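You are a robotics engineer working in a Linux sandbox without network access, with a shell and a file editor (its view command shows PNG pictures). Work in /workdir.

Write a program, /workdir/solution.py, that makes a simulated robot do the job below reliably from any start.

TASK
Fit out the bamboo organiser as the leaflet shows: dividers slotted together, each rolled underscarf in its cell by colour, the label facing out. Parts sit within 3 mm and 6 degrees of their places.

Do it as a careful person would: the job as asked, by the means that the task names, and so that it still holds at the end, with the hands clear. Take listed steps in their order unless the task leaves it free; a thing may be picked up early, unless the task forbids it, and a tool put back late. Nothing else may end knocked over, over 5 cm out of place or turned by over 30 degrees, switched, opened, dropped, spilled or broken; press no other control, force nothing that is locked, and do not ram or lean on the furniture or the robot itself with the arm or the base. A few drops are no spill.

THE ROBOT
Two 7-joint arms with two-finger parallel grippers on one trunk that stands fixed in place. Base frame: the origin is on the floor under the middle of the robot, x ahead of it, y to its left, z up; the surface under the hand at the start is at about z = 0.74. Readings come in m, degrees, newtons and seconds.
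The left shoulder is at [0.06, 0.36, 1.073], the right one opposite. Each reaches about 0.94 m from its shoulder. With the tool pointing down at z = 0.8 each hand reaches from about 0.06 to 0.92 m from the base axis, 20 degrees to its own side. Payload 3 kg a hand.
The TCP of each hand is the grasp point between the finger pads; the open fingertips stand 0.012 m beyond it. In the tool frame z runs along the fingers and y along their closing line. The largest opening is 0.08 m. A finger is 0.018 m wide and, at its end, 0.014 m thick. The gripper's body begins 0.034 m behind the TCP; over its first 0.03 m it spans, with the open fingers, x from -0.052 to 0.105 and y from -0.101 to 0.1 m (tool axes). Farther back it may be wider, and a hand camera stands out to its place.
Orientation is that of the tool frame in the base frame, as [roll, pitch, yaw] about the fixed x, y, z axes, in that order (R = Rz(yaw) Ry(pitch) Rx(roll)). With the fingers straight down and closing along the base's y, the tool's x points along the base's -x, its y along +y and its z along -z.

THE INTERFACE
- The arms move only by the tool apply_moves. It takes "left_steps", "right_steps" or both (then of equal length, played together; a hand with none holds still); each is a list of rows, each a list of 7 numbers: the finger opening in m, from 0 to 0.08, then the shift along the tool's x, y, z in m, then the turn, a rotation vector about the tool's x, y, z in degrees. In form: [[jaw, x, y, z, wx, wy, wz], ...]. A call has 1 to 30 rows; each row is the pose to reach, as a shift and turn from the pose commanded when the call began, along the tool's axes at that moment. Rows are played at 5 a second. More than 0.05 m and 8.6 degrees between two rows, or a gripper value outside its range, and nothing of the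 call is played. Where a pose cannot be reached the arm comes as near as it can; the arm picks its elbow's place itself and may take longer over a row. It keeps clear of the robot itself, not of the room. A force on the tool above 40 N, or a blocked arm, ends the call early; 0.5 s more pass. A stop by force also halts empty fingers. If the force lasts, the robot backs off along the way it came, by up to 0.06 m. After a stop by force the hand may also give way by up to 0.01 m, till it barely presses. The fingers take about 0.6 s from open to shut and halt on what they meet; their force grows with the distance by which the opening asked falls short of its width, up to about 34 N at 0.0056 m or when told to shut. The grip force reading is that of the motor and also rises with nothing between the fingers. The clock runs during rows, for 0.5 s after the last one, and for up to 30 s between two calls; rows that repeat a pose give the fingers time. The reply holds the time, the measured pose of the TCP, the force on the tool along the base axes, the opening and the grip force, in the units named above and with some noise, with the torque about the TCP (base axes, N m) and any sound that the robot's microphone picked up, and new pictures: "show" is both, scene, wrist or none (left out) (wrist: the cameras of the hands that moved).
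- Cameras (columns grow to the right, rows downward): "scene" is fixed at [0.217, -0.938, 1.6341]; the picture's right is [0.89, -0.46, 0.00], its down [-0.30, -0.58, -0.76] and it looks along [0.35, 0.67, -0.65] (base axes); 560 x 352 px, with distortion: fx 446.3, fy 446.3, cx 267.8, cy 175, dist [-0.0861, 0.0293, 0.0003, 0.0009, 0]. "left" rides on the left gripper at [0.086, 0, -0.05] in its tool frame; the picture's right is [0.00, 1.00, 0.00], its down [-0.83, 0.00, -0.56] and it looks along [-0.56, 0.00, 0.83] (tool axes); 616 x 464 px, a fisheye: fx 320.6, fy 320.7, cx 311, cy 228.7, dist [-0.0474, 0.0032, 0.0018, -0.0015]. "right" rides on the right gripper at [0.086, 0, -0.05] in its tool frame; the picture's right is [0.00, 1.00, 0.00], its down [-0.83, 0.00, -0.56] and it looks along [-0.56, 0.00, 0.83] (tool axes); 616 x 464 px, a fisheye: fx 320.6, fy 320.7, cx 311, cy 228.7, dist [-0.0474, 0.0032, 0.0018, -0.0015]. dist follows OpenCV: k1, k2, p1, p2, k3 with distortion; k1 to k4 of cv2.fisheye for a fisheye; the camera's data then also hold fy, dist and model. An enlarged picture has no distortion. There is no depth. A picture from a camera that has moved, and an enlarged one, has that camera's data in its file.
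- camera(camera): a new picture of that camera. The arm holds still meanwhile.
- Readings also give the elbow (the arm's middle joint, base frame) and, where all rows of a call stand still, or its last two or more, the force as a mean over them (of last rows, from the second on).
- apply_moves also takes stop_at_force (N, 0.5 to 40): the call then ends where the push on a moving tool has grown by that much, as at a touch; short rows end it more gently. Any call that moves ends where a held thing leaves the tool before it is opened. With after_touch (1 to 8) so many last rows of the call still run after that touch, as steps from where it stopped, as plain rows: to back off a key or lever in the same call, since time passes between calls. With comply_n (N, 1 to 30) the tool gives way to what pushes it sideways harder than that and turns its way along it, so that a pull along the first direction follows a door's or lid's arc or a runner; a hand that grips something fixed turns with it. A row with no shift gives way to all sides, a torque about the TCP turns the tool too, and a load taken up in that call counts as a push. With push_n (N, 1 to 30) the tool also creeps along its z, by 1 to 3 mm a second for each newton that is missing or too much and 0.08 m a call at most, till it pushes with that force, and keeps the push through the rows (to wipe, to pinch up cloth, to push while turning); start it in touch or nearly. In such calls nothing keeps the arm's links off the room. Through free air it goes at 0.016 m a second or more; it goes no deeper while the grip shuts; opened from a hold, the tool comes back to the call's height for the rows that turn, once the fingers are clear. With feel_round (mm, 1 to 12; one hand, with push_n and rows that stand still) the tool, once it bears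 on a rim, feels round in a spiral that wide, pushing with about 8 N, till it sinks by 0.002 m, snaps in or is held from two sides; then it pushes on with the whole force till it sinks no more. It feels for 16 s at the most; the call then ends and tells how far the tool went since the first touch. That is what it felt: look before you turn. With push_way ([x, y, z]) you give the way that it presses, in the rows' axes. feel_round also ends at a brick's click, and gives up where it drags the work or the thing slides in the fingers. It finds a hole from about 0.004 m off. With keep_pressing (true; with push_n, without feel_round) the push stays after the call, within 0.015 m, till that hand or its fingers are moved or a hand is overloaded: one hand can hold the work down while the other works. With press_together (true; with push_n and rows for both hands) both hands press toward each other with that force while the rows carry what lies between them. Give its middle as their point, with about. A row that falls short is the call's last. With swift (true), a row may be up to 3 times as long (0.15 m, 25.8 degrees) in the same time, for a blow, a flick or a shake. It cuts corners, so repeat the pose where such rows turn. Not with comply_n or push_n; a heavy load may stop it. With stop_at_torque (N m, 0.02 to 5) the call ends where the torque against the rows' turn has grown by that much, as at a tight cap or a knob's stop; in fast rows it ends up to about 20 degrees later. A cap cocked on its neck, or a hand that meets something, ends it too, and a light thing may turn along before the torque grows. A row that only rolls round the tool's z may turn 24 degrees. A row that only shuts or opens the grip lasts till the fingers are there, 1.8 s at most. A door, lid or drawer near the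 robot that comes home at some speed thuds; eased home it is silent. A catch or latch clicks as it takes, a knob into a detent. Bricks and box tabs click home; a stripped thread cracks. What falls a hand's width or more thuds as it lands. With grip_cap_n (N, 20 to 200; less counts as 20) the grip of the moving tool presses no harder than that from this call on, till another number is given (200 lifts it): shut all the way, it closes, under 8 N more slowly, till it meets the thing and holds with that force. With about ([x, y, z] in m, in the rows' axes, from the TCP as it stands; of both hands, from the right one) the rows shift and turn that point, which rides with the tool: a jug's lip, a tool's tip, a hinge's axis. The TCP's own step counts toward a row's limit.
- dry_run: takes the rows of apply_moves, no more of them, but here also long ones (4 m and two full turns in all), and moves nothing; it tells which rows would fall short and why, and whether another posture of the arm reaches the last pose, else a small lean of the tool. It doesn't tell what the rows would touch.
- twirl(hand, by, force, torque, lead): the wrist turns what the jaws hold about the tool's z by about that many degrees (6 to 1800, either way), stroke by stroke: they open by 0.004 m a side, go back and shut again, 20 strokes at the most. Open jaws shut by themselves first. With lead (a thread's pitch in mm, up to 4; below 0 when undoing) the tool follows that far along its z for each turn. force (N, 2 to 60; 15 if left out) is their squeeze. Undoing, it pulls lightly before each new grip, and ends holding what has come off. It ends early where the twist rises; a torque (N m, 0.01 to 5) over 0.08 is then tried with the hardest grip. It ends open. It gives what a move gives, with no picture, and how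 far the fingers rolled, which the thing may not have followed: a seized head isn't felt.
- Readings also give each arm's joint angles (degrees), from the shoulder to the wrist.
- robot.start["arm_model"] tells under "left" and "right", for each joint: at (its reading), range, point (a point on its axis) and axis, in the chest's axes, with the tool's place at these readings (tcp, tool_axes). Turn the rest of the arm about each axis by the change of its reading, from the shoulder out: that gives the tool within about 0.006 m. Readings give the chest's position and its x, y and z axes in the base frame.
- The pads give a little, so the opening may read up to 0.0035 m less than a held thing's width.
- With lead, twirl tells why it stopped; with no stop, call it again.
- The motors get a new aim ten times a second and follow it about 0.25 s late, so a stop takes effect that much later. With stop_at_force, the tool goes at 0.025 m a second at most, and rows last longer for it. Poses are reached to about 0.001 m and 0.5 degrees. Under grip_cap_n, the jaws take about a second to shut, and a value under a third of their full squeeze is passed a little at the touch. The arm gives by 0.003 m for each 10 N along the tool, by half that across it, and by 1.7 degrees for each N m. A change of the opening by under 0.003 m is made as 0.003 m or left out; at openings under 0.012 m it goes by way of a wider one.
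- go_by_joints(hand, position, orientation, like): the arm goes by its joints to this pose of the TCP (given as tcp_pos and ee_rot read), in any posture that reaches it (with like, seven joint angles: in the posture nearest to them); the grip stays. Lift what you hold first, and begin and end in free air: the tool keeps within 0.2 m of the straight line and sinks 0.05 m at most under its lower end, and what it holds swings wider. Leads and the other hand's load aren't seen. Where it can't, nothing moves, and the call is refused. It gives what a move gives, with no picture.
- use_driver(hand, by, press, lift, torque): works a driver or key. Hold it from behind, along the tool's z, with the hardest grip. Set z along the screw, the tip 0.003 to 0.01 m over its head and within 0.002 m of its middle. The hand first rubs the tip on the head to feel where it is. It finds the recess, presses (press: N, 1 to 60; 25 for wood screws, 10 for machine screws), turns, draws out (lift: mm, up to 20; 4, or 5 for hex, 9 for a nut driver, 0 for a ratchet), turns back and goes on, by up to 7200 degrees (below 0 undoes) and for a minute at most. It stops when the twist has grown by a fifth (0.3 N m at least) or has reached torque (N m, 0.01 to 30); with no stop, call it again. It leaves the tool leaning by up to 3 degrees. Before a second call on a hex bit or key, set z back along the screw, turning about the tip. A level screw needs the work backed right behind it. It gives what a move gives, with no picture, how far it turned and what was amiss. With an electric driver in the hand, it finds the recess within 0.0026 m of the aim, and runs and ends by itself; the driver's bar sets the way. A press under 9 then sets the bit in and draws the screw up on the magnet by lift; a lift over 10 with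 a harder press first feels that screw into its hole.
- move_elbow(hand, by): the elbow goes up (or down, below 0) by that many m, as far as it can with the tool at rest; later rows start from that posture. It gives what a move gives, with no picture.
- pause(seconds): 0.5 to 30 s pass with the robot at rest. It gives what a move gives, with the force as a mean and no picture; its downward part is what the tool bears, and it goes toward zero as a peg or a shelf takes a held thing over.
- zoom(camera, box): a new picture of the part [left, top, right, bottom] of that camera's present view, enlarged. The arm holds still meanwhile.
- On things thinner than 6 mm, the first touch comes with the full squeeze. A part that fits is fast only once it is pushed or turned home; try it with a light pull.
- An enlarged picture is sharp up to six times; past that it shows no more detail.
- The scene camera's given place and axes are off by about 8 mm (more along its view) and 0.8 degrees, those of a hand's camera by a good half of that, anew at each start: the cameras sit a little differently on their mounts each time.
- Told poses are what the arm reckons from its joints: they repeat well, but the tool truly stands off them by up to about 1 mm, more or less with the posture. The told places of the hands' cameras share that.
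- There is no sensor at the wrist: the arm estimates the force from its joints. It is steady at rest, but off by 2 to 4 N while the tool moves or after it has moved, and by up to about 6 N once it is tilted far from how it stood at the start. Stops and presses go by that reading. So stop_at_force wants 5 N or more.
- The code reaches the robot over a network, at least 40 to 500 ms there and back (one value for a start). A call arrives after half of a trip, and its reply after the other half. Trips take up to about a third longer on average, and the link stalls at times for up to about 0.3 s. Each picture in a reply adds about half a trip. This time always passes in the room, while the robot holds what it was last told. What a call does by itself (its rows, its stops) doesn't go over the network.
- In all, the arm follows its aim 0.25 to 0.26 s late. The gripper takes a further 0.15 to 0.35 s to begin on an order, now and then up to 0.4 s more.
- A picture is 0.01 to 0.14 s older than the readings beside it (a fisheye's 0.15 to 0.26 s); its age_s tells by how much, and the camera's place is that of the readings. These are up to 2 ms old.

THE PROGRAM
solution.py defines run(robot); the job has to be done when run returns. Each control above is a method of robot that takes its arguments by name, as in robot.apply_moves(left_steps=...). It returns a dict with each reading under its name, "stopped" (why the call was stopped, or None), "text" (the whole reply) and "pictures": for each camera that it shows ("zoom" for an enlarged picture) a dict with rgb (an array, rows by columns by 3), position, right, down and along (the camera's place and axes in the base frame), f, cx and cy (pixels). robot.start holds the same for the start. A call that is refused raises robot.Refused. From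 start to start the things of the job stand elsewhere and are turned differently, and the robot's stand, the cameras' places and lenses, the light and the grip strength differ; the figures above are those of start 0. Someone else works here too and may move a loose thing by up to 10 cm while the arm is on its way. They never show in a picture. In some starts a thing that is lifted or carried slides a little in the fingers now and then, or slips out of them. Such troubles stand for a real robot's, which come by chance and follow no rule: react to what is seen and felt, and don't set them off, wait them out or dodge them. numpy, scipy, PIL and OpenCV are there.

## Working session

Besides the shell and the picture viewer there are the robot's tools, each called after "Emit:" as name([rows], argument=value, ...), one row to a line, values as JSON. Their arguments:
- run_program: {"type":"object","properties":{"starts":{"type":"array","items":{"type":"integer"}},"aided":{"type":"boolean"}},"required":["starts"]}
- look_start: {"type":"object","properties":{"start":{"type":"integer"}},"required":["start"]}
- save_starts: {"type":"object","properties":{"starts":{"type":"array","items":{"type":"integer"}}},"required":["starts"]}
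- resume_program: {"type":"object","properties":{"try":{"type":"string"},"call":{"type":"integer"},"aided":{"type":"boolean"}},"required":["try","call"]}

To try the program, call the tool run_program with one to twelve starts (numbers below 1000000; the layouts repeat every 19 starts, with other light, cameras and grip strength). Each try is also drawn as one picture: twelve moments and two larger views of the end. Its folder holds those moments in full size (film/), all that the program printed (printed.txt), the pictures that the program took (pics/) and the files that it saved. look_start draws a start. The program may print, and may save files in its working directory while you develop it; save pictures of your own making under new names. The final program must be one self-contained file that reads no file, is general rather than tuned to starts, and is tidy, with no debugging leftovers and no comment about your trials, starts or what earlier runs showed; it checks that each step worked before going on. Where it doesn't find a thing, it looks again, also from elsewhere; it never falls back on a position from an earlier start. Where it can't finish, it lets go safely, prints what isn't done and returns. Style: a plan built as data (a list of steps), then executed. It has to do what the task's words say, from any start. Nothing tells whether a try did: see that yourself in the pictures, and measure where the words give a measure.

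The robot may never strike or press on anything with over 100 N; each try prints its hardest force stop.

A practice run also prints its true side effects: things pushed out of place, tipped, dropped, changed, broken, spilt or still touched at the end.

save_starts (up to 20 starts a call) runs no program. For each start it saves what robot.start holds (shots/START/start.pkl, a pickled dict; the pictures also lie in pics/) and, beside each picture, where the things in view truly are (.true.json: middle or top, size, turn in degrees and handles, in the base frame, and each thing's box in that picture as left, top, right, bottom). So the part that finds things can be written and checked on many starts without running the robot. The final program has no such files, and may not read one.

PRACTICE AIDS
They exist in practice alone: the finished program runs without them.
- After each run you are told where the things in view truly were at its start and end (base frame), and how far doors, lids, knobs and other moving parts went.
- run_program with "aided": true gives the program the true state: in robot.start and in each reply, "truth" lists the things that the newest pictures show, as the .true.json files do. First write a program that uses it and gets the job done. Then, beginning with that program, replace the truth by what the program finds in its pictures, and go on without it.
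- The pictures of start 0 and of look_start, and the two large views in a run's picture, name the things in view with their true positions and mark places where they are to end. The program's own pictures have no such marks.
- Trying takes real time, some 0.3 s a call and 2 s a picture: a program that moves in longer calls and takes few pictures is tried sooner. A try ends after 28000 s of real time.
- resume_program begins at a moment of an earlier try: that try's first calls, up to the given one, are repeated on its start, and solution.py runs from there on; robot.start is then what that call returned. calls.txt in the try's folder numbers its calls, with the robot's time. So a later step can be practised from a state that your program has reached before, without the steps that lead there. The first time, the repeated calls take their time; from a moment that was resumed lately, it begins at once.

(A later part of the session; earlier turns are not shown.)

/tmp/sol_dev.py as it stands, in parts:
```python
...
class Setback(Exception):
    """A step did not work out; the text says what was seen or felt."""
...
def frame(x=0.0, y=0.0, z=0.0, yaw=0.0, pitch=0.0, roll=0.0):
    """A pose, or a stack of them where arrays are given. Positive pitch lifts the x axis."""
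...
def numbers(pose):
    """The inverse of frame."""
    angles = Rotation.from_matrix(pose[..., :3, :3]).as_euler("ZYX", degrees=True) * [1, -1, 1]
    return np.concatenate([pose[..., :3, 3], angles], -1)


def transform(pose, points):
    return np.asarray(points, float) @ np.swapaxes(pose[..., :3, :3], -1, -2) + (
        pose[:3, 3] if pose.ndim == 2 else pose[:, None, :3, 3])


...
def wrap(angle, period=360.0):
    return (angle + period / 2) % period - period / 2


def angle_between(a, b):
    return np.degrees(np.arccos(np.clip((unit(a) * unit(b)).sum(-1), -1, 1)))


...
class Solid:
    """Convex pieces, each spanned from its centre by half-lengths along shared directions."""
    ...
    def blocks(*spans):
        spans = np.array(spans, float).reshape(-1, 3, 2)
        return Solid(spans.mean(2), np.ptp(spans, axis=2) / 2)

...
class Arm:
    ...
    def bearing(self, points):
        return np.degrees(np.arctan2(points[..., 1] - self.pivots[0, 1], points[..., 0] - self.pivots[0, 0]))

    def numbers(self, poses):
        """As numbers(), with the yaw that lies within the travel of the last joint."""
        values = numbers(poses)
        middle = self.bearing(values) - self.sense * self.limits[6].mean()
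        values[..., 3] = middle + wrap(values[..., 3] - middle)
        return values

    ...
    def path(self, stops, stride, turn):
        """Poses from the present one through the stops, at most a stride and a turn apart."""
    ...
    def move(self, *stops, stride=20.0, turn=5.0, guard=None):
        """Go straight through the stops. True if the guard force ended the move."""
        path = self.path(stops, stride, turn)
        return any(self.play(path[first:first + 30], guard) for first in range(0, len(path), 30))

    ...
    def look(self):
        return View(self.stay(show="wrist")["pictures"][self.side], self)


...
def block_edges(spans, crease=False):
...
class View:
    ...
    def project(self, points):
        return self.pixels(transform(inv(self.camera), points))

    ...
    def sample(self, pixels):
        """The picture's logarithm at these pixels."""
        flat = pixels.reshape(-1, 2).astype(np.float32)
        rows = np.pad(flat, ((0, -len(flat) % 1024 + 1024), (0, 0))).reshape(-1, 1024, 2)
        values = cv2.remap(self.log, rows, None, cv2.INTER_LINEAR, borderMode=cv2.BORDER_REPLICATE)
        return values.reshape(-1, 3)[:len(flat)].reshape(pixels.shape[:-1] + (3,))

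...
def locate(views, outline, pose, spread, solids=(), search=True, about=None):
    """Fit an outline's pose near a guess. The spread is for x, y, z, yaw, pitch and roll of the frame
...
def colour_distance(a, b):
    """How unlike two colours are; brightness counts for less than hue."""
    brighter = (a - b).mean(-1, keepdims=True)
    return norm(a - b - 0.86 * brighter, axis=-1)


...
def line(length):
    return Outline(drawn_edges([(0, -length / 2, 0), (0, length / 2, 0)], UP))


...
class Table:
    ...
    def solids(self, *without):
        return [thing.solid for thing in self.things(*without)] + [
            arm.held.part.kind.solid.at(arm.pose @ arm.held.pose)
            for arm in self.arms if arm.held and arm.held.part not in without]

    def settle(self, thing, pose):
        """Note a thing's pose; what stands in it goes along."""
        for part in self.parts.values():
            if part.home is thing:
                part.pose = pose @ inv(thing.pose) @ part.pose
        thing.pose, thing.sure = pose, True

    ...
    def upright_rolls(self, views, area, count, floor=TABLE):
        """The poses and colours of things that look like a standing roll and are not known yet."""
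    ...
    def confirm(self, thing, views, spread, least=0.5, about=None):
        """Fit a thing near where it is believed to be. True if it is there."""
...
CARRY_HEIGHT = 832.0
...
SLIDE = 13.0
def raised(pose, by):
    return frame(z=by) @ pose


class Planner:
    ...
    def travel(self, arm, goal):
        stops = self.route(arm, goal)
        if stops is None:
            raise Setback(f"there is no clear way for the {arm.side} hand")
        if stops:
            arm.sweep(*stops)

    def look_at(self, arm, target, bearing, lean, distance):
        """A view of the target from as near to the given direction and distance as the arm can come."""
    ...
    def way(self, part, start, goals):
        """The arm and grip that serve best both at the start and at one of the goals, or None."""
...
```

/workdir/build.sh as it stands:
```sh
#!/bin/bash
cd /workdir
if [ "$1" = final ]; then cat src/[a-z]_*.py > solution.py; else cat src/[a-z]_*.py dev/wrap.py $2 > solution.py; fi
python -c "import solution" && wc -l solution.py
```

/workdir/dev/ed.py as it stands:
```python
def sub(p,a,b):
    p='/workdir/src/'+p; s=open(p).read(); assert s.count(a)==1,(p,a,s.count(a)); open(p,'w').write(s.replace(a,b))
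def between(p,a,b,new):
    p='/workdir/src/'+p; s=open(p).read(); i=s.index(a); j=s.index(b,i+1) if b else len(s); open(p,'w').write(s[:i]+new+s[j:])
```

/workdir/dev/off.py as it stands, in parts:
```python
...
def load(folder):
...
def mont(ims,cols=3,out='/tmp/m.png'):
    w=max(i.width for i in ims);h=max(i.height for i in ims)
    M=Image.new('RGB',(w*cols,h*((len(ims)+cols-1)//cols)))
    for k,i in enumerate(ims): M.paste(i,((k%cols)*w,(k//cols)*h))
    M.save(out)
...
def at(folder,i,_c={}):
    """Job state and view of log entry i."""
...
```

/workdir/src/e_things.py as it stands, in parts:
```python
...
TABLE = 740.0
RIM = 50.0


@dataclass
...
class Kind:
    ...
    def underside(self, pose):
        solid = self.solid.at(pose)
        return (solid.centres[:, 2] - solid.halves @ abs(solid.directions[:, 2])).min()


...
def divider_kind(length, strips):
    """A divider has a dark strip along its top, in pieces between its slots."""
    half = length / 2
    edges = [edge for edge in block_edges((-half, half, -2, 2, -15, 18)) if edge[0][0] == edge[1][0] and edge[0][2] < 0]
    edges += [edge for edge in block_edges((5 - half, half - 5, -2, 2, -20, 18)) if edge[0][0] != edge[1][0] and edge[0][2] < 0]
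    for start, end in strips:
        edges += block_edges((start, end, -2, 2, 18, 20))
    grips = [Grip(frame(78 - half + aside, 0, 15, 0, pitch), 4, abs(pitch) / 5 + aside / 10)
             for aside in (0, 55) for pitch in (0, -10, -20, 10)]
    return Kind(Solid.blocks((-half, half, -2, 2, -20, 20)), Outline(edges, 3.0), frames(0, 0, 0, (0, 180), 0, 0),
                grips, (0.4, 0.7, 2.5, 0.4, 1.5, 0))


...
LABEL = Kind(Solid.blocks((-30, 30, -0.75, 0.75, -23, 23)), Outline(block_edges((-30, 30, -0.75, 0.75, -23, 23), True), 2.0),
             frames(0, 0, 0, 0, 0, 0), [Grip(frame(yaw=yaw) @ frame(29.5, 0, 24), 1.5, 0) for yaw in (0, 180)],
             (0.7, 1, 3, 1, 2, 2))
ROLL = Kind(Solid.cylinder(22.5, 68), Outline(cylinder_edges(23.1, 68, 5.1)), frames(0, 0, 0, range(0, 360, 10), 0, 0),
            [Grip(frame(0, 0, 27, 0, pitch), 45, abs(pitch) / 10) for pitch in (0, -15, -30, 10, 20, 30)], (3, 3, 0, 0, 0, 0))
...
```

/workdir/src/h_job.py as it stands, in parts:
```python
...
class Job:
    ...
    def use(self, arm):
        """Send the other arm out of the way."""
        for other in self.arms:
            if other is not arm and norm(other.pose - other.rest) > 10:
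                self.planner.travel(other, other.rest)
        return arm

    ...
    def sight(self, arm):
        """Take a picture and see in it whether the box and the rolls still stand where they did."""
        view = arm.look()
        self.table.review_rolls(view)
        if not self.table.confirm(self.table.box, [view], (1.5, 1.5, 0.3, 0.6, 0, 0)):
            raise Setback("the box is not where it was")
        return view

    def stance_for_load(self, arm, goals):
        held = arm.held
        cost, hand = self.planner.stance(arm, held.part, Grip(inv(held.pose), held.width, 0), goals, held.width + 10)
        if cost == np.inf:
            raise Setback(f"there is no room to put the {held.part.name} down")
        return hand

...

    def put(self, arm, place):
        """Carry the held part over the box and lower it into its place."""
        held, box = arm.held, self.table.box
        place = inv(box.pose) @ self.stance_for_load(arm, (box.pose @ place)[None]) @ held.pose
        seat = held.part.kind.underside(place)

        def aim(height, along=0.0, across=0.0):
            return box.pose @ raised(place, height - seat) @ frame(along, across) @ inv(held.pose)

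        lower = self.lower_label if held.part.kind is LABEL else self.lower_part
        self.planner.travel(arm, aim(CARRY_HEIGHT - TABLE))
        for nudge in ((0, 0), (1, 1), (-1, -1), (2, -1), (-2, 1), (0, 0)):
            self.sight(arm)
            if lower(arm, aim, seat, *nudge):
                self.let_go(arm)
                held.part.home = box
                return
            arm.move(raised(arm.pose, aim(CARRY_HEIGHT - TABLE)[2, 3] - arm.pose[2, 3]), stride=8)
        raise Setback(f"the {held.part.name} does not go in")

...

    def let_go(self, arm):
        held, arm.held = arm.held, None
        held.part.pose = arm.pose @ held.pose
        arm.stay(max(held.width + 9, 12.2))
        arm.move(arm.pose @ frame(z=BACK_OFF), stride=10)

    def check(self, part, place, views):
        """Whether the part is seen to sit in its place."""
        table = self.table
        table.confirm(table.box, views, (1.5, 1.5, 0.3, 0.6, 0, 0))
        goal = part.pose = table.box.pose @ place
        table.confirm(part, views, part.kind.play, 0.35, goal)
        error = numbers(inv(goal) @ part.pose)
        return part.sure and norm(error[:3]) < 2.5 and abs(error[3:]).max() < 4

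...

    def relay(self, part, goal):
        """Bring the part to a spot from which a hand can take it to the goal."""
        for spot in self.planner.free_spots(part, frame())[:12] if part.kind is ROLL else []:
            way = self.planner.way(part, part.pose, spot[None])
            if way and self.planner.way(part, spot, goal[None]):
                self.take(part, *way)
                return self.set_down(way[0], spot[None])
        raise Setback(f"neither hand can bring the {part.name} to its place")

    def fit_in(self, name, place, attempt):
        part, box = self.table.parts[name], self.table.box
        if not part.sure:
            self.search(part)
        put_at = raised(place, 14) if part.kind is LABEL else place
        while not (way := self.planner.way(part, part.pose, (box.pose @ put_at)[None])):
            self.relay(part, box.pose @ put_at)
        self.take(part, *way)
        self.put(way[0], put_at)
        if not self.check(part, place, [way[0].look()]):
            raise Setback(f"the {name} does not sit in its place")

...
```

```bash
cd /workdir/dev; cat > t35.py <<'E'
from off import *
# label in-hand pitch by picture
for f in sorted(glob.glob('/workdir/runs/01[34]_start*')):
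    L=pickle.load(open(f+'/log.pkl','rb'))
    for i,(n,kw,r,st) in enumerate(L):
        if not st or 'label' not in st['step'] or not r.get('pictures'): continue
        s=list(r['pictures'])[0]; h=st['arms'][s][4]
        if not h: continue
        job,v=at(f,i); a=v.arm; p=a.held.part
        pose=v.hand@a.held.pose; pad=v.hand@frame(-4,0,-7)
        for k in range(2):
            pose,res=locate([v],p.kind.outline,pose,(1,.5,2,.5,8,0.4) if k==0 else (1,.3,1.5,.3,3,.3),job.table.solids(p),about=pad)
        t=[t for t in v.truth if 'label' in t['name']]
        if not t: continue
        t=t[0]
        d=transform(inv(v.hand),np.array(t['centre'])*1000)-a.held.pose[:3,3]
        m=(inv(v.hand)@pose)[:3,3]-a.held.pose[:3,3]; ang=numbers(inv(v.hand)@pose@inv(a.held.pose))[3:]
        print(f[-7:],i,'z',round(v.hand[2,3]),'fit',m.round(1),ang.round(1),round(res.support,2),res.count,'true',d.round(1),t['tilt'])
E
python t35.py
```

```text
_start0 225 z 880 fit [ 0.1  0.4 -1.8] [0.2 5.2 0.6] 0.79 156 true [ 2.2 -0.3 -4.4] 6
_start0 227 z 844 fit [ 0.2  0.3 -1.7] [0.2 4.8 0.5] 0.84 156 true [ 1.5 -0.5 -4.4] 5
_start0 229 z 829 fit [ 0.1 -0.2 -1.8] [0.2 2.6 0. ] 0.61 125 true [ 0.1 -0.2 -2. ] 3
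_start0 231 z 842 fit [-0.3  0.2 -0.8] [0.3 2.8 0.4] 0.78 156 true [ 0.4 -0.6 -2.9] 2
_start0 233 z 842 fit [-1.1  0.3 -0.4] [0.2 1.7 0.5] 0.79 157 true [ 0.7 -0.1 -2.8] 2
_start2 220 z 878 fit [-0.3 -0.1  0.5] [-0.2 -0.3 -0.1] 0.56 168 true [ 1.  -0.2  0.7] 0
_start2 222 z 843 fit [ 0.4 -0.  -0.2] [0.  0.2 0.1] 0.65 168 true [ 1.2 -0.3  0.3] 0
_start3 220 z 880 fit [ 0.   0.6 -0.5] [-0.1  0.1  0.2] 0.58 163 true [-0.5 -0.   0.1] 0
_start3 222 z 842 fit [ 0.1  0.6 -0.4] [-0.2  0.1  0.1] 0.63 163 true [ 0.5 -0.   0.5] 0
_start4 214 z 879 fit [ 0.7 -0.4 -0.7] [ 0.5  0.2 -0.3] 0.54 115 true [ 1.8  0.4 -0.3] 0
_start4 216 z 842 fit [ 0.5 -0.5  0.4] [ 0.4  0.6 -0.2] 0.41 115 true [ 0.8 -0.1  0. ] 1
_start4 218 z 823 fit [-1.6 -0.6  1.2] [ 0.2 -1.8  0.3] 0.47 141 true [1.5 0.3 0.1] 0
_start4 220 z 842 fit [-0.6 -0.6  0.4] [ 0.5 -0.9  0.2] 0.29 167 true [ 1.8  0.5 -0.2] 1
_start4 222 z 842 fit [ 0.6 -0.3 -0.6] [0.3 0.3 0.2] 0.63 115 true [ 1.2  0.4 -0.1] 0
_start1 202 z 879 fit [ 0.3 -0.3  0.2] [ 0.1  0.1 -0. ] 0.54 115 true [ 0.6 -0.  -0.4] 0
_start1 205 z 837 fit [-0.2  0.3  0.5] [-0.1 -0.3 -0.1] 0.64 112 true [ 0.1  0.1 -0.1] 0
_start1 209 z 878 fit [-0.2 -0.7  0.2] [ 0.1 -0.  -0.2] 0.53 115 true [-0.1 -0.2 -0.3] 0
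_start1 212 z 837 fit [-0.2  0.1  0.2] [-0.1 -0.1  0.1] 0.65 112 true [-0.5  0.3 -0.2] 1
_start1 215 z 814 fit [-0.1 -0.1  0.1] [ 0.1 -0.1 -0.2] 0.48 108 true [-0.1 -0.2 -0.6] 0
start10 211 z 880 fit [-0.2 -0.3  0.4] [-0.  -0.3  0.3] 0.49 168 true [-1.   0.9 -0.4] 0
start10 214 z 837 fit [0.5 0.1 0.1] [0.  0.7 0.2] 0.77 123 true [-0.6  0.3  0.4] 0
start10 217 z 813 fit [-0.4 -0.2  0.8] [ 0.5 -0.2  0. ] 0.45 101 true [-0.7  0.6  0.1] 0
start11 200 z 879 fit [-0.1  0.2  0.3] [-0.1  0.   0.1] 0.55 115 true [ 0.7 -0.1  0.2] 0
start11 204 z 874 fit [-0.1  0.   0.3] [-0.   0.   0.1] 0.49 115 true [ 1.3 -0.2  0.5] 0
start11 207 z 837 fit [ 0.  -0.  -0.1] [-0.2  0.1 -0.1] 0.54 112 true [ 0.8  0.1 -0.2] 0
start11 210 z 813 fit [-0.2 -0.2  0.2] [ 0.4 -0.1 -0. ] 0.45 95 true [ 0.8  0.3 -0.5] 0
_start5 202 z 878 fit [-0.1  0.5  0.9] [ 0.8 -1.   0.3] 0.67 154 true [ 0.2 -0.1  0.4] 1
_start5 205 z 837 fit [-3.6  0.6  8.5] [  0.1 -15.9   0. ] 0.7 110 true [-0.  -0.7 -0.2] 1
_start5 209 z 878 fit [-1.3 -0.1  1.8] [ 0.2 -3.1  0.1] 0.51 168 true [-1.7 -0.2  2. ] 3
_start5 212 z 837 fit [-1.  -0.1  1.7] [-0.6 -2.8 -0.2] 0.66 115 true [-1.2 -0.4  1.8] 3
_start5 215 z 813 fit [-1.1 -0.5  3.1] [ 0.2 -4.3 -0.2] 0.48 124 true [ 0.2 -1.3  1.6] 3
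_start6 202 z 879 fit [ 0.2 -0.  -0.2] [-0.1  0.2 -0.2] 0.65 168 true [-0.3  0.9 -0.6] 0
_start6 205 z 837 fit [-0.2  0.2  0.1] [-0.5 -0.  -0.4] 0.51 135 true [ 0.5  1.  -0.1] 0
_start6 208 z 813 fit [-0.1  0.1  0.1] [-0.2  0.  -0.3] 0.5 113 true [ 0.8  0.8 -0. ] 0
_start7 268 z 880 fit [-0.5  0.4  0.7] [-0.1  0.3 -0.7] 0.63 164 true [-1.1 -0.2  0.1] 0
_start7 271 z 838 fit [-0.1  0.6 -0. ] [-0.   0.5 -0. ] 0.52 135 true [-0.7 -0.3 -0.4] 0
_start7 275 z 879 fit [-1.3 -0.1  2.7] [-0.1 -4.4 -0.9] 0.62 164 true [-1.7 -0.2  1.8] 5
_start7 278 z 837 fit [-2. -0.  3.] [-0.  -5.  -0.7] 0.6 163 true [-1.8 -0.4  1.7] 5
_start7 281 z 816 fit [-3.3  0.3  6.5] [ -0.4 -10.   -0.2] 0.63 147 true [-0.2  0.2  3.1] 8
_start8 204 z 879 fit [-0.2  0.3  0.5] [ 0.  -0.3 -0.1] 0.61 168 true [ 0.9 -0.2 -0.1] 0
_start8 207 z 837 fit [-1.7  0.1  2.3] [-0.1 -5.6 -0.1] 0.61 161 true [ 0.3  0.  -0.4] 0
_start8 210 z 813 fit [-0.2  0.1  0.3] [-0.  -0.5 -0.1] 0.59 120 true [ 1.4 -0.2 -0.4] 0
_start9 197 z 880 fit [-0.1  0.6  0.6] [-0.3 -0.3  0.2] 0.56 111 true [-0.8 -0.1 -0.4] 0
_start9 201 z 874 fit [-0.   0.7  0.6] [-0.3 -0.3  0.2] 0.55 110 true [-1.   0.2  0.6] 0
_start9 204 z 837 fit [-0.   0.5  0.5] [-0.2 -0.7 -0.1] 0.45 106 true [-0.5 -0.5 -0.2] 1
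_start9 208 z 880 fit [-1.8  0.2  2.4] [ 0.1 -4.5  0.4] 0.53 109 true [-2.1 -1.   2.1] 4
_start9 211 z 837 fit [-1.5  0.1  2.4] [ 0.  -4.3  0.2] 0.54 109 true [-2.2 -0.9  1.7] 4
_start9 214 z 817 fit [-1.3 -0.5  0.2] [ 0.3 -3.6  0. ] 0.34 104 true [-5.6 -0.7  2.7] 6
```

```bash
cd /workdir/dev; cat > t36.py <<'E'
from off import *
ims=[]
for f in ['/workdir/runs/014_start6','/workdir/runs/014_start8','/workdir/runs/014_start11']:
    L=pickle.load(open(f+'/log.pkl','rb'))
    for i,(n,kw,r,st) in enumerate(L):
        if st and r.get('pictures') and ('label' in st['step'] or 'first short' in st['step']) and not st['arms']['left'][4] and st['things']['label' if 'label' in st['step'] else 'first short divider'][2]=='rack':
            job,v=at(f,i); R=job.table.rack.pose
            g=np.moveaxis(np.mgrid[-30:30:.125,-100:100:.125],0,-1)
            P=transform(R,np.dstack([g,np.full(g.shape[:2],17.)]))
            im=(np.exp(v.sample(v.project(P)))-8)
            im=Image.fromarray((im*150/np.percentile(im,90)).clip(0,255).astype(np.uint8)[120:360]); d=ImageDraw.Draw(im)
            for y in (-76,-38,0,38,76):
                for k in (-3,-2,2,3): d.line([((y+k+100)*8,0),((y+k+100)*8,14)],fill=(0,255,0))
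            ims.append(im); print(f,i,numbers(inv(R)@v.camera)[:3])
mont(ims[:6],1)
E
python t36.py
```

```text
/workdir/runs/014_start6 69 [-90.59  -2.24 133.08]
/workdir/runs/014_start6 195 [-57.93 -79.06 146.11]
/workdir/runs/014_start8 69 [-85.13   0.28 143.09]
/workdir/runs/014_start8 199 [-52.91 -75.22 156.62]
/workdir/runs/014_start11 72 [-86.04  -0.62 140.32]
/workdir/runs/014_start11 195 [ 55.84 -75.5  150.98]
```

View /tmp/m.png

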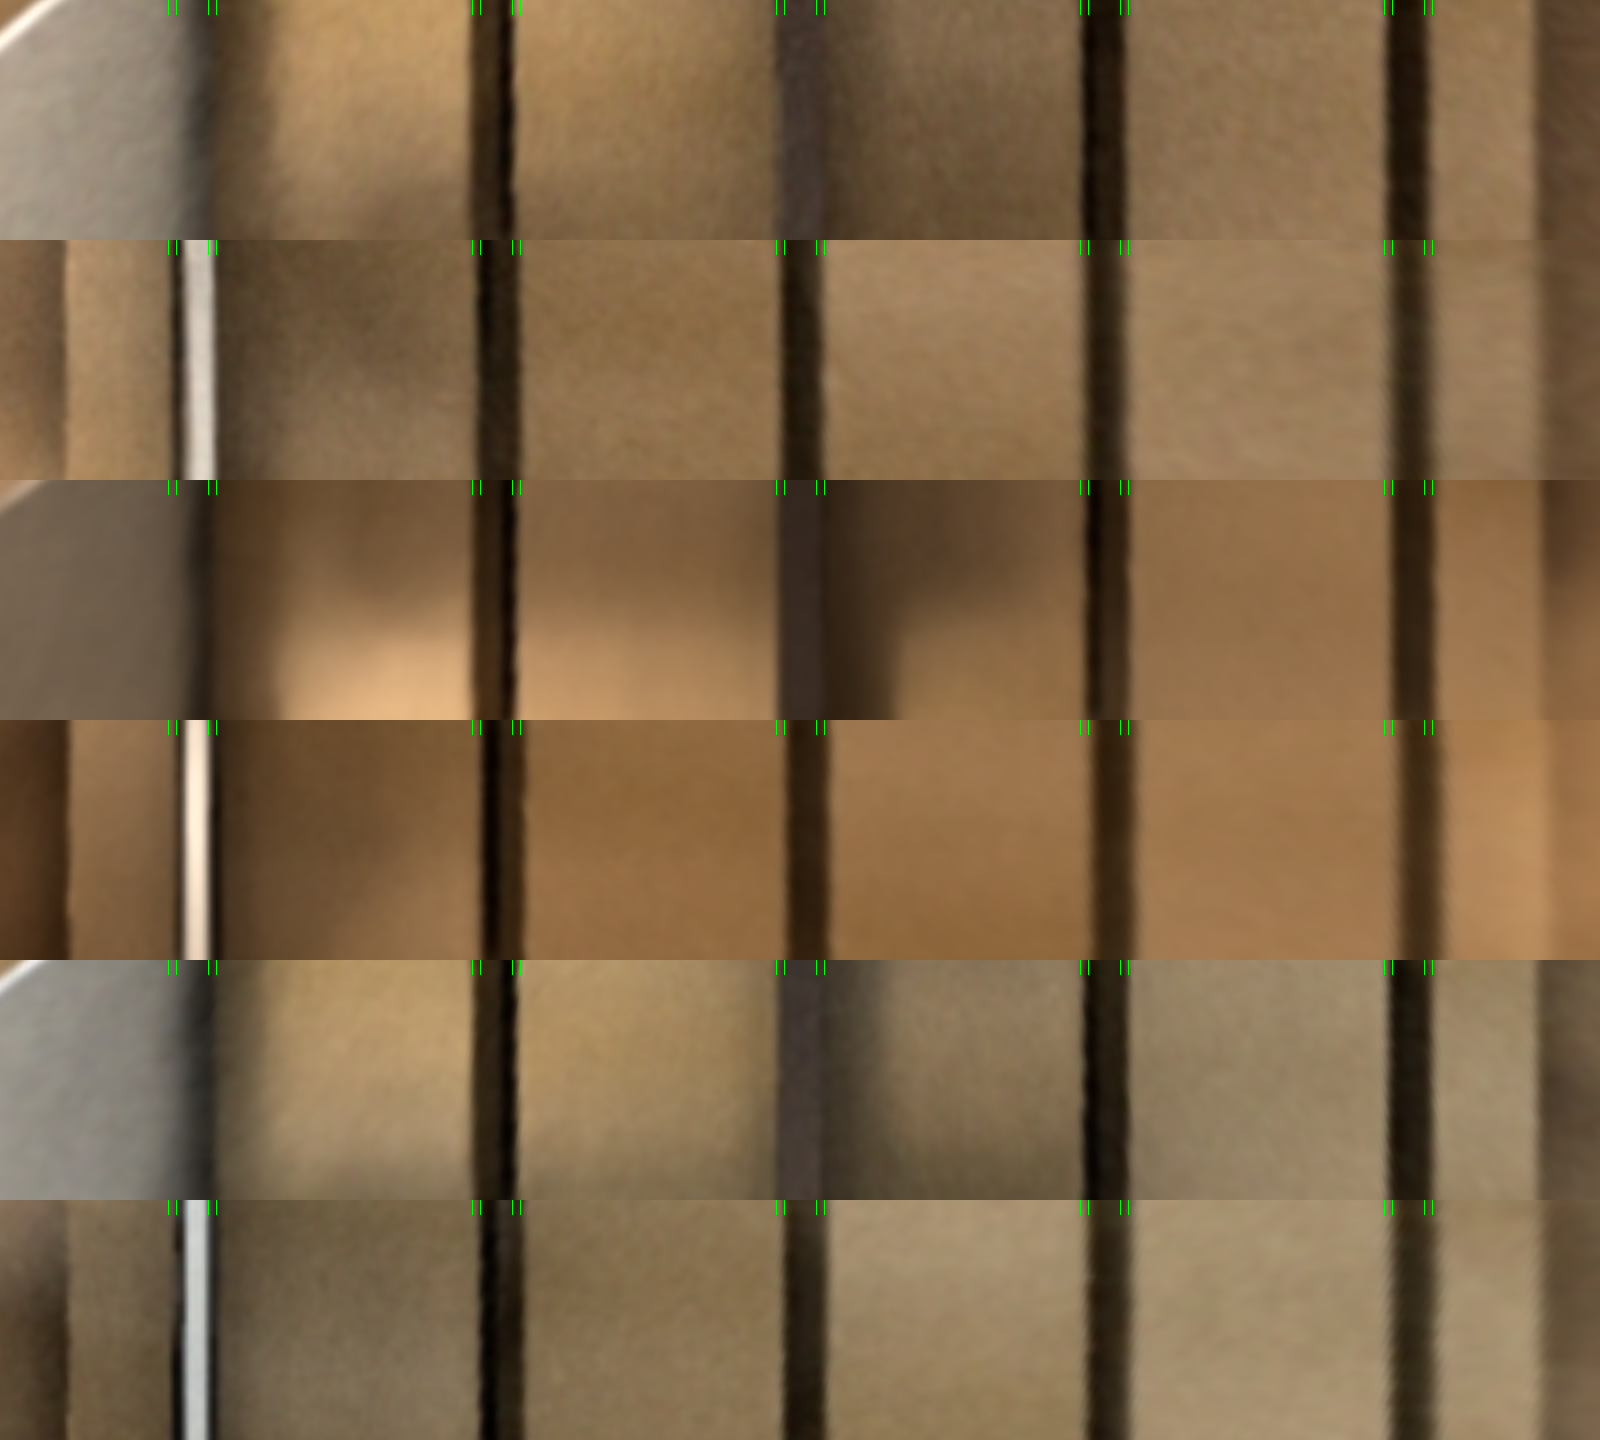

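```bash
cd /workdir/dev; cat > /tmp/e1.py <<'E'
import sys; sys.path.insert(0,'/workdir/dev')
from ed import *
sub('e_things.py',"edges += block_edges((start, end, -2, 2, 18, 20))","edges += block_edges((start, end, -2.07, 2.07, 18, 20))")
between('h_job.py','    def put(self','    def let_go','''    def refit_hold(self, arm, view):
        """Measure how a plate sits in the fingers; a slide or turn in them counts only where it is distinct."""
        held, pad = arm.held, view.hand @ frame(z=-5)
        start = pose = view.hand @ held.pose
        for spread in ((1.5, 1, 3, 0.7, 5, 0.5), (1, 0.5, 2, 0.4, 2, 0.3)):
            pose, result = locate([view], held.part.kind.outline, pose, spread, about=pad)
        change = numbers(inv(pad) @ pose @ inv(start) @ pad)
        if abs(change[4]) < 1.5 and abs(change[2]) < 3:
            pose, result = locate([view], held.part.kind.outline, start, (1, 1, 0, 0.5, 0, 0), about=pad)
        if result.support > 0.45:
            held.pose = inv(view.hand) @ pose

    def put(self, arm, place):
        """Carry the held part over the box and lower it into its place."""
        held, box = arm.held, self.table.box
        place = inv(box.pose) @ self.stance_for_load(arm, (box.pose @ place)[None]) @ held.pose
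        seat = held.part.kind.underside(place)

        def aim(height, offset=np.eye(4)):
            return box.pose @ raised(place, height - seat) @ offset @ inv(held.pose)

        lower = self.lower_label if held.part.kind is LABEL else self.lower_part
        self.planner.travel(arm, aim(CARRY_HEIGHT - TABLE))
        for nudge in ((0, 0), (0, 0), (1, 0.7), (-1, -0.7), (1, -0.7), (-1, 0.7)):
            view = self.sight(arm)
            if held.part.kind is not ROLL:
                self.refit_hold(arm, view)
            if lower(arm, aim, seat, frame(*nudge)):
                self.let_go(arm)
                held.part.home = box
                return
            arm.move(raised(arm.pose, aim(CARRY_HEIGHT - TABLE)[2, 3] - arm.pose[2, 3]), stride=8)
        raise Setback(f"the {held.part.name} does not go in")

    def lower_part(self, arm, aim, seat, nudge):
        """True if the part went down to its seat; it may hang lower in the fingers than it did."""
        arm.move(aim(CARRY_HEIGHT - TABLE - 4, nudge))
        arm.move(aim(seat - 3, nudge), stride=3, guard=8)
        return arm.pose[2, 3] - aim(seat)[2, 3] < SLIDE

    def lower_label(self, arm, aim, seat, nudge):
        """Rest the label on the wall, which levels it and tells its height. Then dip the corner under the
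        fingers into the holder, draw it against the post there, and let the other corner follow."""
        held = arm.held
        side = np.sign(inv(held.pose)[0, 3])
        corner = frame(30 * side, 0, -23)

        def dipped(height, toward_post, toward_wall, tilt):
            return aim(height, frame(side * toward_post, toward_wall) @ nudge @ corner @ frame(pitch=-side * tilt) @ inv(corner))

        arm.move(dipped(RIM + 22, 0, 5.5, 0), stride=8)
        if not arm.move(dipped(RIM - 5, 0, 5.5, 0), stride=2, guard=9):
            return False
        held.pose = inv(arm.pose) @ raised(arm.pose @ held.pose, aim(RIM)[2, 3] - arm.pose[2, 3])
        self.sight(arm)
        arm.move(dipped(RIM + 4, 0, 5.5, 0), dipped(RIM + 4, -3, -2, 7), stride=4, turn=3)
        if arm.move(dipped(HOLDER + 5, -3, -2, 7), dipped(HOLDER + 5, -3, 1.2, 7), dipped(HOLDER - 4, -3, 1.2, 7), stride=1.5, guard=8):
            return False
        arm.move(dipped(HOLDER - 4, 2.2, 1.2, 7), stride=1, guard=10)
        if arm.move(dipped(HOLDER - 5, 2.2, 1.2, 0), dipped(seat, 0, 0.4, 0), stride=1, turn=1, guard=12):
            return False
        before = held.pose
        self.refit_hold(arm, arm.look())
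        return angle_between(before[:3, 0], held.pose[:3, 0]) < 6.5

''')
sub('e_things.py',"RIM = 50.0\n","RIM = 50.0\nHOLDER = 36.0\n")
between('h_job.py','    def check(self','    def relay','''    def check(self, part, place, arm):
        """Whether the part is seen to sit in its place; a plate is also looked at from its side."""
        table, views = self.table, [arm.look()]
        goal = table.box.pose @ place
        if part.kind is not ROLL:
            facing = numbers(goal)[3] + 90
            if part.kind is not LABEL:
                facing = min(facing, facing + 180, key=lambda yaw: abs(wrap(yaw - arm.bearing(goal[:3, 3]))))
            views += self.planner.look_at(arm, goal[:3, 3], facing, 30, 170)
        table.confirm(table.box, views, (1.5, 1.5, 0.3, 0.6, 0, 0))
        goal = part.pose = table.box.pose @ place
        table.confirm(part, views, part.kind.play, 0.35, goal)
        error = numbers(inv(goal) @ part.pose)
        print("check", part.name, part.sure, error.round(1))
        return part.sure and norm(error[:3]) < 2.2 and abs(error[3:]).max() < 4

    def search(self, part):
        arm = min(self.arms, key=lambda arm: norm(arm.pose[:3, 3] - part.pose[:3, 3]))
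        target, views = np.r_[part.pose[:2, 3], TABLE + 20], []
        self.table.fixtures.append(Solid.blocks((150, 1400, -1200, 900, TABLE, CARRY_HEIGHT + 20)))
        try:
            for turn, lean in ((0, 8), (80, 28), (-80, 28), (0, 34)):
                views += self.planner.look_at(self.use(arm), target, arm.bearing(target) + turn, lean, 240)
        finally:
            self.table.fixtures.pop()
        if part.kind is ROLL:
            area = np.repeat(target[:2], 2) + [-160, 160, -160, 160]
            for pose, colour in self.table.upright_rolls(views, area, 3):
                if colour_distance(colour, self.table.colours[part]) < 0.15:
                    return self.table.settle(part, pose)
        raise Setback(f"the {part.name} is lost")

''')
sub('h_job.py',"self.check(part, place, [way[0].look()])","self.check(part, place, way[0])")
sub('e_things.py',"(0.7, 1, 3, 1, 2, 2))","(1.5, 1, 4, 1, 5, 3))")
sub('e_things.py',"(0.4, 0.7, 2.5, 0.4, 1.5, 0))","(0.4, 0.7, 4, 0.4, 3, 0))")
E
python /tmp/e1.py; cd ..; ./build.sh dev; cat dev/sim.py | head -60
```

```text
1261 solution.py
from off import *
import sol_dev as S
class Sim:
    class Refused(Exception): pass
    def __init__(s,start):
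        s.start=start; s.r={k:v for k,v in start.items() if k not in('pictures','truth')}; s.calls=0; s.rows=0; s.gj=0; s.maxel=0; s.mingap=99
    def setup(s,job): s.job=job
    def put(s,side,J):
        A=getattr(s.job,side); tcp,hand,piv,_=A.forward(J[None])
        s.r[side+'_joint angles']=J.tolist(); s.maxel=max(s.maxel,piv[0,3,1]); return tcp[0],hand[0]
    def apply_moves(s,show=None,stop_at_force=None,**kw):
        s.r=dict(s.r); s.r['stopped']=None; s.calls+=1
        for key,rows in kw.items():
            side=key.split('_')[0]; A=getattr(s.job,side); P0=A.pose; J=A.reading('joint angles'); prev=np.zeros(7)
            assert len(rows)<=30
            for row in np.array(rows):
                s.rows+=1
                assert norm(row[1:4]-prev[1:4])<=.05 and (Rotation.from_rotvec(row[4:],degrees=True)*Rotation.from_rotvec(prev[4:],degrees=True).inv()).magnitude()<np.radians(8.6); prev=row
                D=frame(*row[1:4]@TOOL_TO_HAND*1000); D[:3,:3]=Rotation.from_rotvec(row[4:]@TOOL_TO_HAND,degrees=True).as_matrix()
                P=P0@D; Js,room=A.solve(P[None],J[None],list(range(7)),6); J=Js[0]; s.put(side,J)
                if room[0]<0: s.r['stopped']='sim: out of reach or elbow'; break
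            s.r[side+'_tcp_pos']=(P[:3,3]/1000).tolist(); s.r[side+'_ee_rot']=Rotation.from_matrix(P[:3,:3]@TOOL_TO_HAND).as_euler('xyz',degrees=True).tolist()
            if row[0]>0: s.r[side+'_width']=row[0]
            elif s.r[side+'_width']>0.0105 and not A.held: s.r[side+'_width']=s.r[side+'_width']-0.016
        return s.r
    def go_by_joints(s,hand,position,orientation,like):
        s.r=dict(s.r); s.gj+=1; s.put(hand,np.array(like)); return s.r
class V0:
    def __init__(s,arm): s.arm=arm; s.hand=arm.pose
def states():
    p='/workdir/dev/states.pkl'
    D=pickle.load(open(p,'rb')) if os.path.exists(p) else {}
    for n,f in sorted(surveys().items()):
        if n in D: continue
        link,A,V,truth=load(f); T=Table([A['left'],A['right']]); views=V['left']+V['right']
        T.settle(T.box,T.find_box(V['left'][:3])); T.find_fixtures(V['left'][:3]+V['right'][:5])
        T.calibrate(A['left'],V['left'][:7],20); T.calibrate(A['right'],V['right'],1)
        T.find_fixtures(views); T.find_rolls(views); T.find_rack(V['left'][:7]); T.find_holder(views)
        D[n]=dict(start=link.robot.start,poses={t.name:t.pose for t in T.things()},fix=[(f.centres,f.halves,f.directions) for f in T.fixtures],wall=A['left'].elbow_limit+135)
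        pickle.dump(D,open(p,'wb'))
    return D
def make(d):
    sim=Sim(d['start']); job=Job(sim); sim.setup(job); T=job.table
    for t in [T.box,T.rack,*T.parts.values()]: t.pose,t.sure=d['poses'][t.name].copy(),True
    T.fixtures=[Solid(*f) for f in d['fix']]
    for a in job.arms: a.elbow_limit=d['wall']-135
    return sim,job
def stub():
    Job.lower_label=lambda s,arm,aim,seat,*a:(arm.move(aim(72,0,5.5),aim(50,0,5.5),aim(seat)),True)[1]; Arm.look=lambda s:V0(s); Table.review_rolls=lambda *a:None; Table.confirm=lambda *a,**k:True
    S.locate=lambda views,o,pose,*a,**k:(pose,Fit(np.zeros(6),1,100,np.zeros(6)))
if __name__=='__main__':
    D=states(); stub()
    for n,d in D.items():
        if len(sys.argv)>1 and str(n) not in sys.argv[1:]: continue
        sim,job=make(d); t0=time.time(); out=[]
        ch=job.take
        def take(part,arm,grip): out.append(arm.side[0].upper()+('%d'%numbers(grip.pose)[4] if abs(numbers(grip.pose)[4])>1 else '')); return ch(part,arm,grip)
        job.take=take
        for step in PLAN[4:]:
            try: step.action(job,*step.arguments,0)
```

Emit:
run_program(starts=[7,9,1,12,13,14,15,16,17,18,20,22], aided=true)

```text
start 7: the program ran to its end; ended at 497 s after 222 calls; force stops 0; side effects: none; picture: runs/015_start7/film.png
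truly, at the start (base frame, m): bamboo organiser middle [0.613, 0.15, 0.765], turned 81.0 degrees; long divider middle [0.503, 0.502, 0.765], turned -8.0 degrees; short divider middle [0.492, 0.426, 0.765], turned -8.0 degrees; long divider middle [0.498, 0.464, 0.765], turned -8.0 degrees; short divider middle [0.487, 0.389, 0.765], turned -8.0 degrees; label card middle [0.482, 0.351, 0.768], turned -8.0 degrees; rolled underscarf middle [0.584, -0.162, 0.774], turned 72.0 degrees; rolled underscarf middle [0.722, -0.26, 0.774], turned 3.0 degrees; rolled underscarf middle [0.44, -0.004, 0.774], turned -169.0 degrees; rolled underscarf middle [0.786, -0.036, 0.774], turned -118.0 degrees; rolled underscarf middle [0.505, -0.22, 0.774], turned -113.0 degrees; rolled underscarf middle [0.631, -0.069, 0.774], turned 176.0 degrees; rolled underscarf middle [0.462, -0.127, 0.774], turned -90.0 degrees; rolled underscarf middle [0.605, -0.276, 0.774], turned 176.0 degrees; rolled underscarf middle [0.769, -0.148, 0.774], turned -136.0 degrees; divider rack middle [0.492, 0.426, 0.748], turned -98.0 degrees
truly, at the end (base frame, m): bamboo organiser middle [0.612, 0.151, 0.765], turned 81.0 degrees; long divider middle [0.637, 0.147, 0.768], turned -99.0 degrees; short divider middle [0.604, 0.12, 0.768], turned -9.0 degrees; long divider middle [0.582, 0.156, 0.768], turned -99.0 degrees; short divider middle [0.615, 0.183, 0.768], turned -9.0 degrees; label card middle [0.698, 0.138, 0.775], turned 81.0 degrees; rolled underscarf middle [0.653, 0.079, 0.782], turned 82.0 degrees; rolled underscarf middle [0.663, 0.142, 0.782], turned 24.0 degrees; rolled underscarf middle [0.675, 0.205, 0.782], turned 142.0 degrees; rolled underscarf middle [0.599, 0.089, 0.782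], turned -118.0 degrees; rolled underscarf middle [0.61, 0.151, 0.782], turned -102.0 degrees; rolled underscarf middle [0.619, 0.214, 0.782], turned -174.0 degrees; rolled underscarf middle [0.546, 0.098, 0.782], turned -69.0 degrees; rolled underscarf middle [0.555, 0.16, 0.782], turned -143.0 degrees; rolled underscarf middle [0.565, 0.224, 0.782], turned -105.0 degrees; short arm middle [0.524, -0.359, 0.754], turned 0.0 degrees
#45 check second long divider True [ 0.3  0.2  0.5 -0.3 -0.   0. ]
#59 check first long divider True [-0.   0.3  0.4 -0.  -0.   0. ]
#73 check second short divider True [-0. -0.  1. -0. -0.  0.]
#87 check first short divider True [-0.  -0.6  0.7 -0.   0.3  0. ]
#99 check green roll True [ 1.  -0.3  0.   0.  -0.   0. ]
#112 check blue roll True [-0.2  0.1  0.   0.  -0.   0. ]
#124 check black roll True [ 0.7  0.4  0.  -0.  -0.   0. ]
#136 check pink roll True [ 1.2  0.3  0.  -0.  -0.   0. ]
#148 check red roll True [-1.  -0.8  0.   0.  -0.   0. ]
#161 check purple roll True [-0.2  0.4  0.  -0.  -0.   0. ]
#174 check white roll True [-0.1  0.6  0.   0.  -0.   0. ]
#186 check tan roll True [-0.6  0.8  0.   0.  -0.   0. ]
#199 check brown roll True [-0.7 -0.8  0.  -0.  -0.   0. ]
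#221 check label True [ 0.8  0.3  3.2 -0.2  0.9 -0.9]
#221 fit the label: the label does not sit in its place
#221 fit the label: neither hand can bring the label to its place
#222 cpu 19 real 395

start 9: the program ran to its end; ended at 487 s after 219 calls; force stops 0; side effects: none; picture: runs/015_start9/film.png
truly, at the start (base frame, m): bamboo organiser middle [0.632, 0.032, 0.765], turned -101.0 degrees; long divider middle [0.646, 0.328, 0.765], turned -26.0 degrees; short divider middle [0.613, 0.26, 0.765], turned -26.0 degrees; long divider middle [0.63, 0.294, 0.765], turned -26.0 degrees; short divider middle [0.597, 0.226, 0.765], turned -26.0 degrees; label card middle [0.58, 0.191, 0.768], turned -26.0 degrees; rolled underscarf middle [0.716, -0.231, 0.774], turned -10.0 degrees; rolled underscarf middle [0.905, -0.236, 0.774], turned 125.0 degrees; rolled underscarf middle [0.579, -0.141, 0.774], turned -167.0 degrees; rolled underscarf middle [0.751, -0.147, 0.774], turned -56.0 degrees; rolled underscarf middle [0.553, -0.349, 0.774], turned -26.0 degrees; rolled underscarf middle [0.654, -0.152, 0.774], turned -26.0 degrees; rolled underscarf middle [0.464, -0.109, 0.774], turned -147.0 degrees; rolled underscarf middle [0.591, -0.237, 0.774], turned -95.0 degrees; rolled underscarf middle [0.816, -0.233, 0.774], turned 47.0 degrees; divider rack middle [0.613, 0.26, 0.748], turned -116.0 degrees
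truly, at the end (base frame, m): bamboo organiser middle [0.633, 0.032, 0.765], turned -102.0 degrees; long divider middle [0.608, 0.038, 0.768], turned -102.0 degrees; short divider middle [0.641, 0.063, 0.768], turned -12.0 degrees; long divider middle [0.662, 0.026, 0.768], turned -102.0 degrees; short divider middle [0.628, 0.001, 0.768], turned -12.0 degrees; label card middle [0.547, 0.05, 0.775], turned -102.0 degrees; rolled underscarf middle [0.595, 0.107, 0.782], turned 8.0 degrees; rolled underscarf middle [0.581, 0.042, 0.782], turned 144.0 degrees; rolled underscarf middle [0.569, -0.019, 0.782], turned -88.0 degrees; rolled underscarf middle [0.648, 0.094, 0.782], turned -47.0 degrees; rolled underscarf middle [0.637, 0.032, 0.782], turned 2.0 degrees; rolled underscarf middle [0.622, -0.031, 0.782], turned -18.0 degrees; rolled underscarf middle [0.701, 0.083, 0.782], turned -169.0 degrees; rolled underscarf middle [0.689, 0.021, 0.782], turned -117.0 degrees; rolled underscarf middle [0.677, -0.042, 0.782], turned 75.0 degrees
#47 check second long divider True [-0.1 -0.6  0.4 -0.1  0.2  0. ]
#61 check first long divider True [-0.2  0.3  0.6 -0.   0.1  0. ]
#75 check second short divider True [ 0.   0.1 -0.1 -0.1  0.  -0. ]
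#89 check first short divider True [ 0.  -0.3  1.2 -0.1  0.8  0. ]
#101 check green roll True [ 0.  -0.8  0.  -0.  -0.   0. ]
#114 check blue roll True [ 0.2 -0.2  0.  -0.  -0.   0. ]
#126 check black roll True [-0.5  0.4  0.  -0.  -0.   0. ]
#138 check pink roll True [ 1.1 -0.4  0.  -0.  -0.   0. ]
#150 check red roll True [-0.9  1.8  0.   0.  -0.   0. ]
#162 check purple roll True [ 0.5  0.3  0.   0.  -0.   0. ]
#174 check white roll True [-1.   0.7  0.  -0.  -0.   0. ]
#186 check tan roll True [ 1.1 -1.3  0.   0.  -0.   0. ]
#198 check brown roll True [ 0.1  0.2  0.   0.  -0.   0. ]
#218 check label True [ 0.2 -0.7  2.7 -0.3  0.1 -2.8]
#218 fit the label: the label does not sit in its place
#218 fit the label: neither hand can bring the label to its place
#219 cpu 20 real 404

start 1: the program ran to its end; ended at 545 s after 243 calls; force stops 0; side effects: none; picture: runs/015_start1/film.png
truly, at the start (base frame, m): bamboo organiser middle [0.572, 0.045, 0.765], turned -8.0 degrees; long divider middle [0.586, 0.351, 0.765], turned 28.0 degrees; short divider middle [0.621, 0.284, 0.765], turned 28.0 degrees; long divider middle [0.604, 0.318, 0.765], turned 28.0 degrees; short divider middle [0.639, 0.25, 0.765], turned 28.0 degrees; label card middle [0.657, 0.217, 0.768], turned 28.0 degrees; rolled underscarf middle [0.659, -0.215, 0.774], turned 97.0 degrees; rolled underscarf middle [0.757, -0.242, 0.774], turned 52.0 degrees; rolled underscarf middle [0.466, -0.113, 0.774], turned -78.0 degrees; rolled underscarf middle [0.737, 0.069, 0.774], turned 160.0 degrees; rolled underscarf middle [0.559, -0.34, 0.774], turned 2.0 degrees; rolled underscarf middle [0.751, -0.126, 0.774], turned 52.0 degrees; rolled underscarf middle [0.501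, -0.192, 0.774], turned 7.0 degrees; rolled underscarf middle [0.708, -0.326, 0.774], turned 59.0 degrees; rolled underscarf middle [0.883, -0.183, 0.774], turned 112.0 degrees; short arm middle [0.574, -0.415, 0.754], turned 0.0 degrees
truly, at the end (base frame, m): bamboo organiser middle [0.571, 0.045, 0.765], turned -9.0 degrees; long divider middle [0.567, 0.021, 0.768], turned -9.0 degrees; short divider middle [0.54, 0.052, 0.768], turned -99.0 degrees; long divider middle [0.576, 0.075, 0.768], turned -9.0 degrees; short divider middle [0.603, 0.043, 0.768], turned -99.0 degrees; label card middle [0.557, -0.042, 0.775], turned -9.0 degrees; rolled underscarf middle [0.499, 0.002, 0.782], turned 128.0 degrees; rolled underscarf middle [0.564, -0.006, 0.782], turned 84.0 degrees; rolled underscarf middle [0.626, -0.016, 0.782], turned -77.0 degrees; rolled underscarf middle [0.507, 0.058, 0.782], turned 91.0 degrees; rolled underscarf middle [0.571, 0.047, 0.782], turned 42.0 degrees; rolled underscarf middle [0.635, 0.038, 0.782], turned 74.0 degrees; rolled underscarf middle [0.515, 0.111, 0.782], turned 68.0 degrees; rolled underscarf middle [0.58, 0.102, 0.782], turned 92.0 degrees; rolled underscarf middle [0.643, 0.091, 0.782], turned 63.0 degrees
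#49 check second long divider True [-0.2 -0.1  2.2 -0.  -0.1  0. ]
#49 fit the second long divider: the second long divider does not sit in its place
#63 check second long divider True [ 0.3  0.1  2.  -0.1 -0.1  0. ]
#77 check first long divider True [ 0.2  0.6  1.8 -0.   0.6  0. ]
#91 check second short divider True [ 0.  -0.3  0.1 -0.1  0.  -0. ]
#105 check first short divider True [-0.  -0.1  0.2  0.  -0.1  0. ]
#118 check green roll True [-1. -1.  0.  0. -0.  0.]
#130 check blue roll True [ 0.6 -0.1  0.  -0.  -0.   0. ]
#143 check black roll True [ 0.6 -0.9  0.  -0.  -0.   0. ]
#156 check pink roll True [-1.3  0.1  0.  -0.  -0.   0. ]
#169 check red roll True [ 0.2 -0.2  0.   0.  -0.   0. ]
#181 check purple roll True [ 0.4 -0.9  0.   0.  -0.   0. ]
#193 check white roll True [-0.5 -1.3  0.  -0.  -0.   0. ]
#205 check tan roll True [ 0.7 -0.   0.  -0.  -0.   0. ]
#217 check brown roll True [-0.5 -0.4  0.   0.  -0.   0. ]
#239 check label True [-0.5 -0.7  0.   0.3 -0.2  0.6]
#243 cpu 19 real 422

start 12: the program ran to its end; ended at 532 s after 235 calls; force stops 0; side effects: none; picture: runs/015_start12/film.png
truly, at the start (base frame, m): bamboo organiser middle [0.659, 0.074, 0.765], turned 170.0 degrees; long divider middle [0.609, 0.387, 0.765], turned 14.0 degrees; short divider middle [0.628, 0.313, 0.765], turned 14.0 degrees; long divider middle [0.618, 0.35, 0.765], turned 14.0 degrees; short divider middle [0.637, 0.276, 0.765], turned 14.0 degrees; label card middle [0.646, 0.24, 0.768], turned 14.0 degrees; rolled underscarf middle [0.587, -0.238, 0.774], turned 83.0 degrees; rolled underscarf middle [0.878, -0.209, 0.774], turned 0.0 degrees; rolled underscarf middle [0.567, -0.111, 0.774], turned 80.0 degrees; rolled underscarf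 middle [0.78, -0.098, 0.774], turned -161.0 degrees; rolled underscarf middle [0.47, -0.33, 0.774], turned 27.0 degrees; rolled underscarf middle [0.658, -0.148, 0.774], turned -35.0 degrees; rolled underscarf middle [0.384, -0.141, 0.774], turned 177.0 degrees; rolled underscarf middle [0.682, -0.334, 0.774], turned 29.0 degrees; rolled underscarf middle [0.663, -0.251, 0.774], turned 96.0 degrees; divider rack middle [0.628, 0.313, 0.748], turned -76.0 degrees
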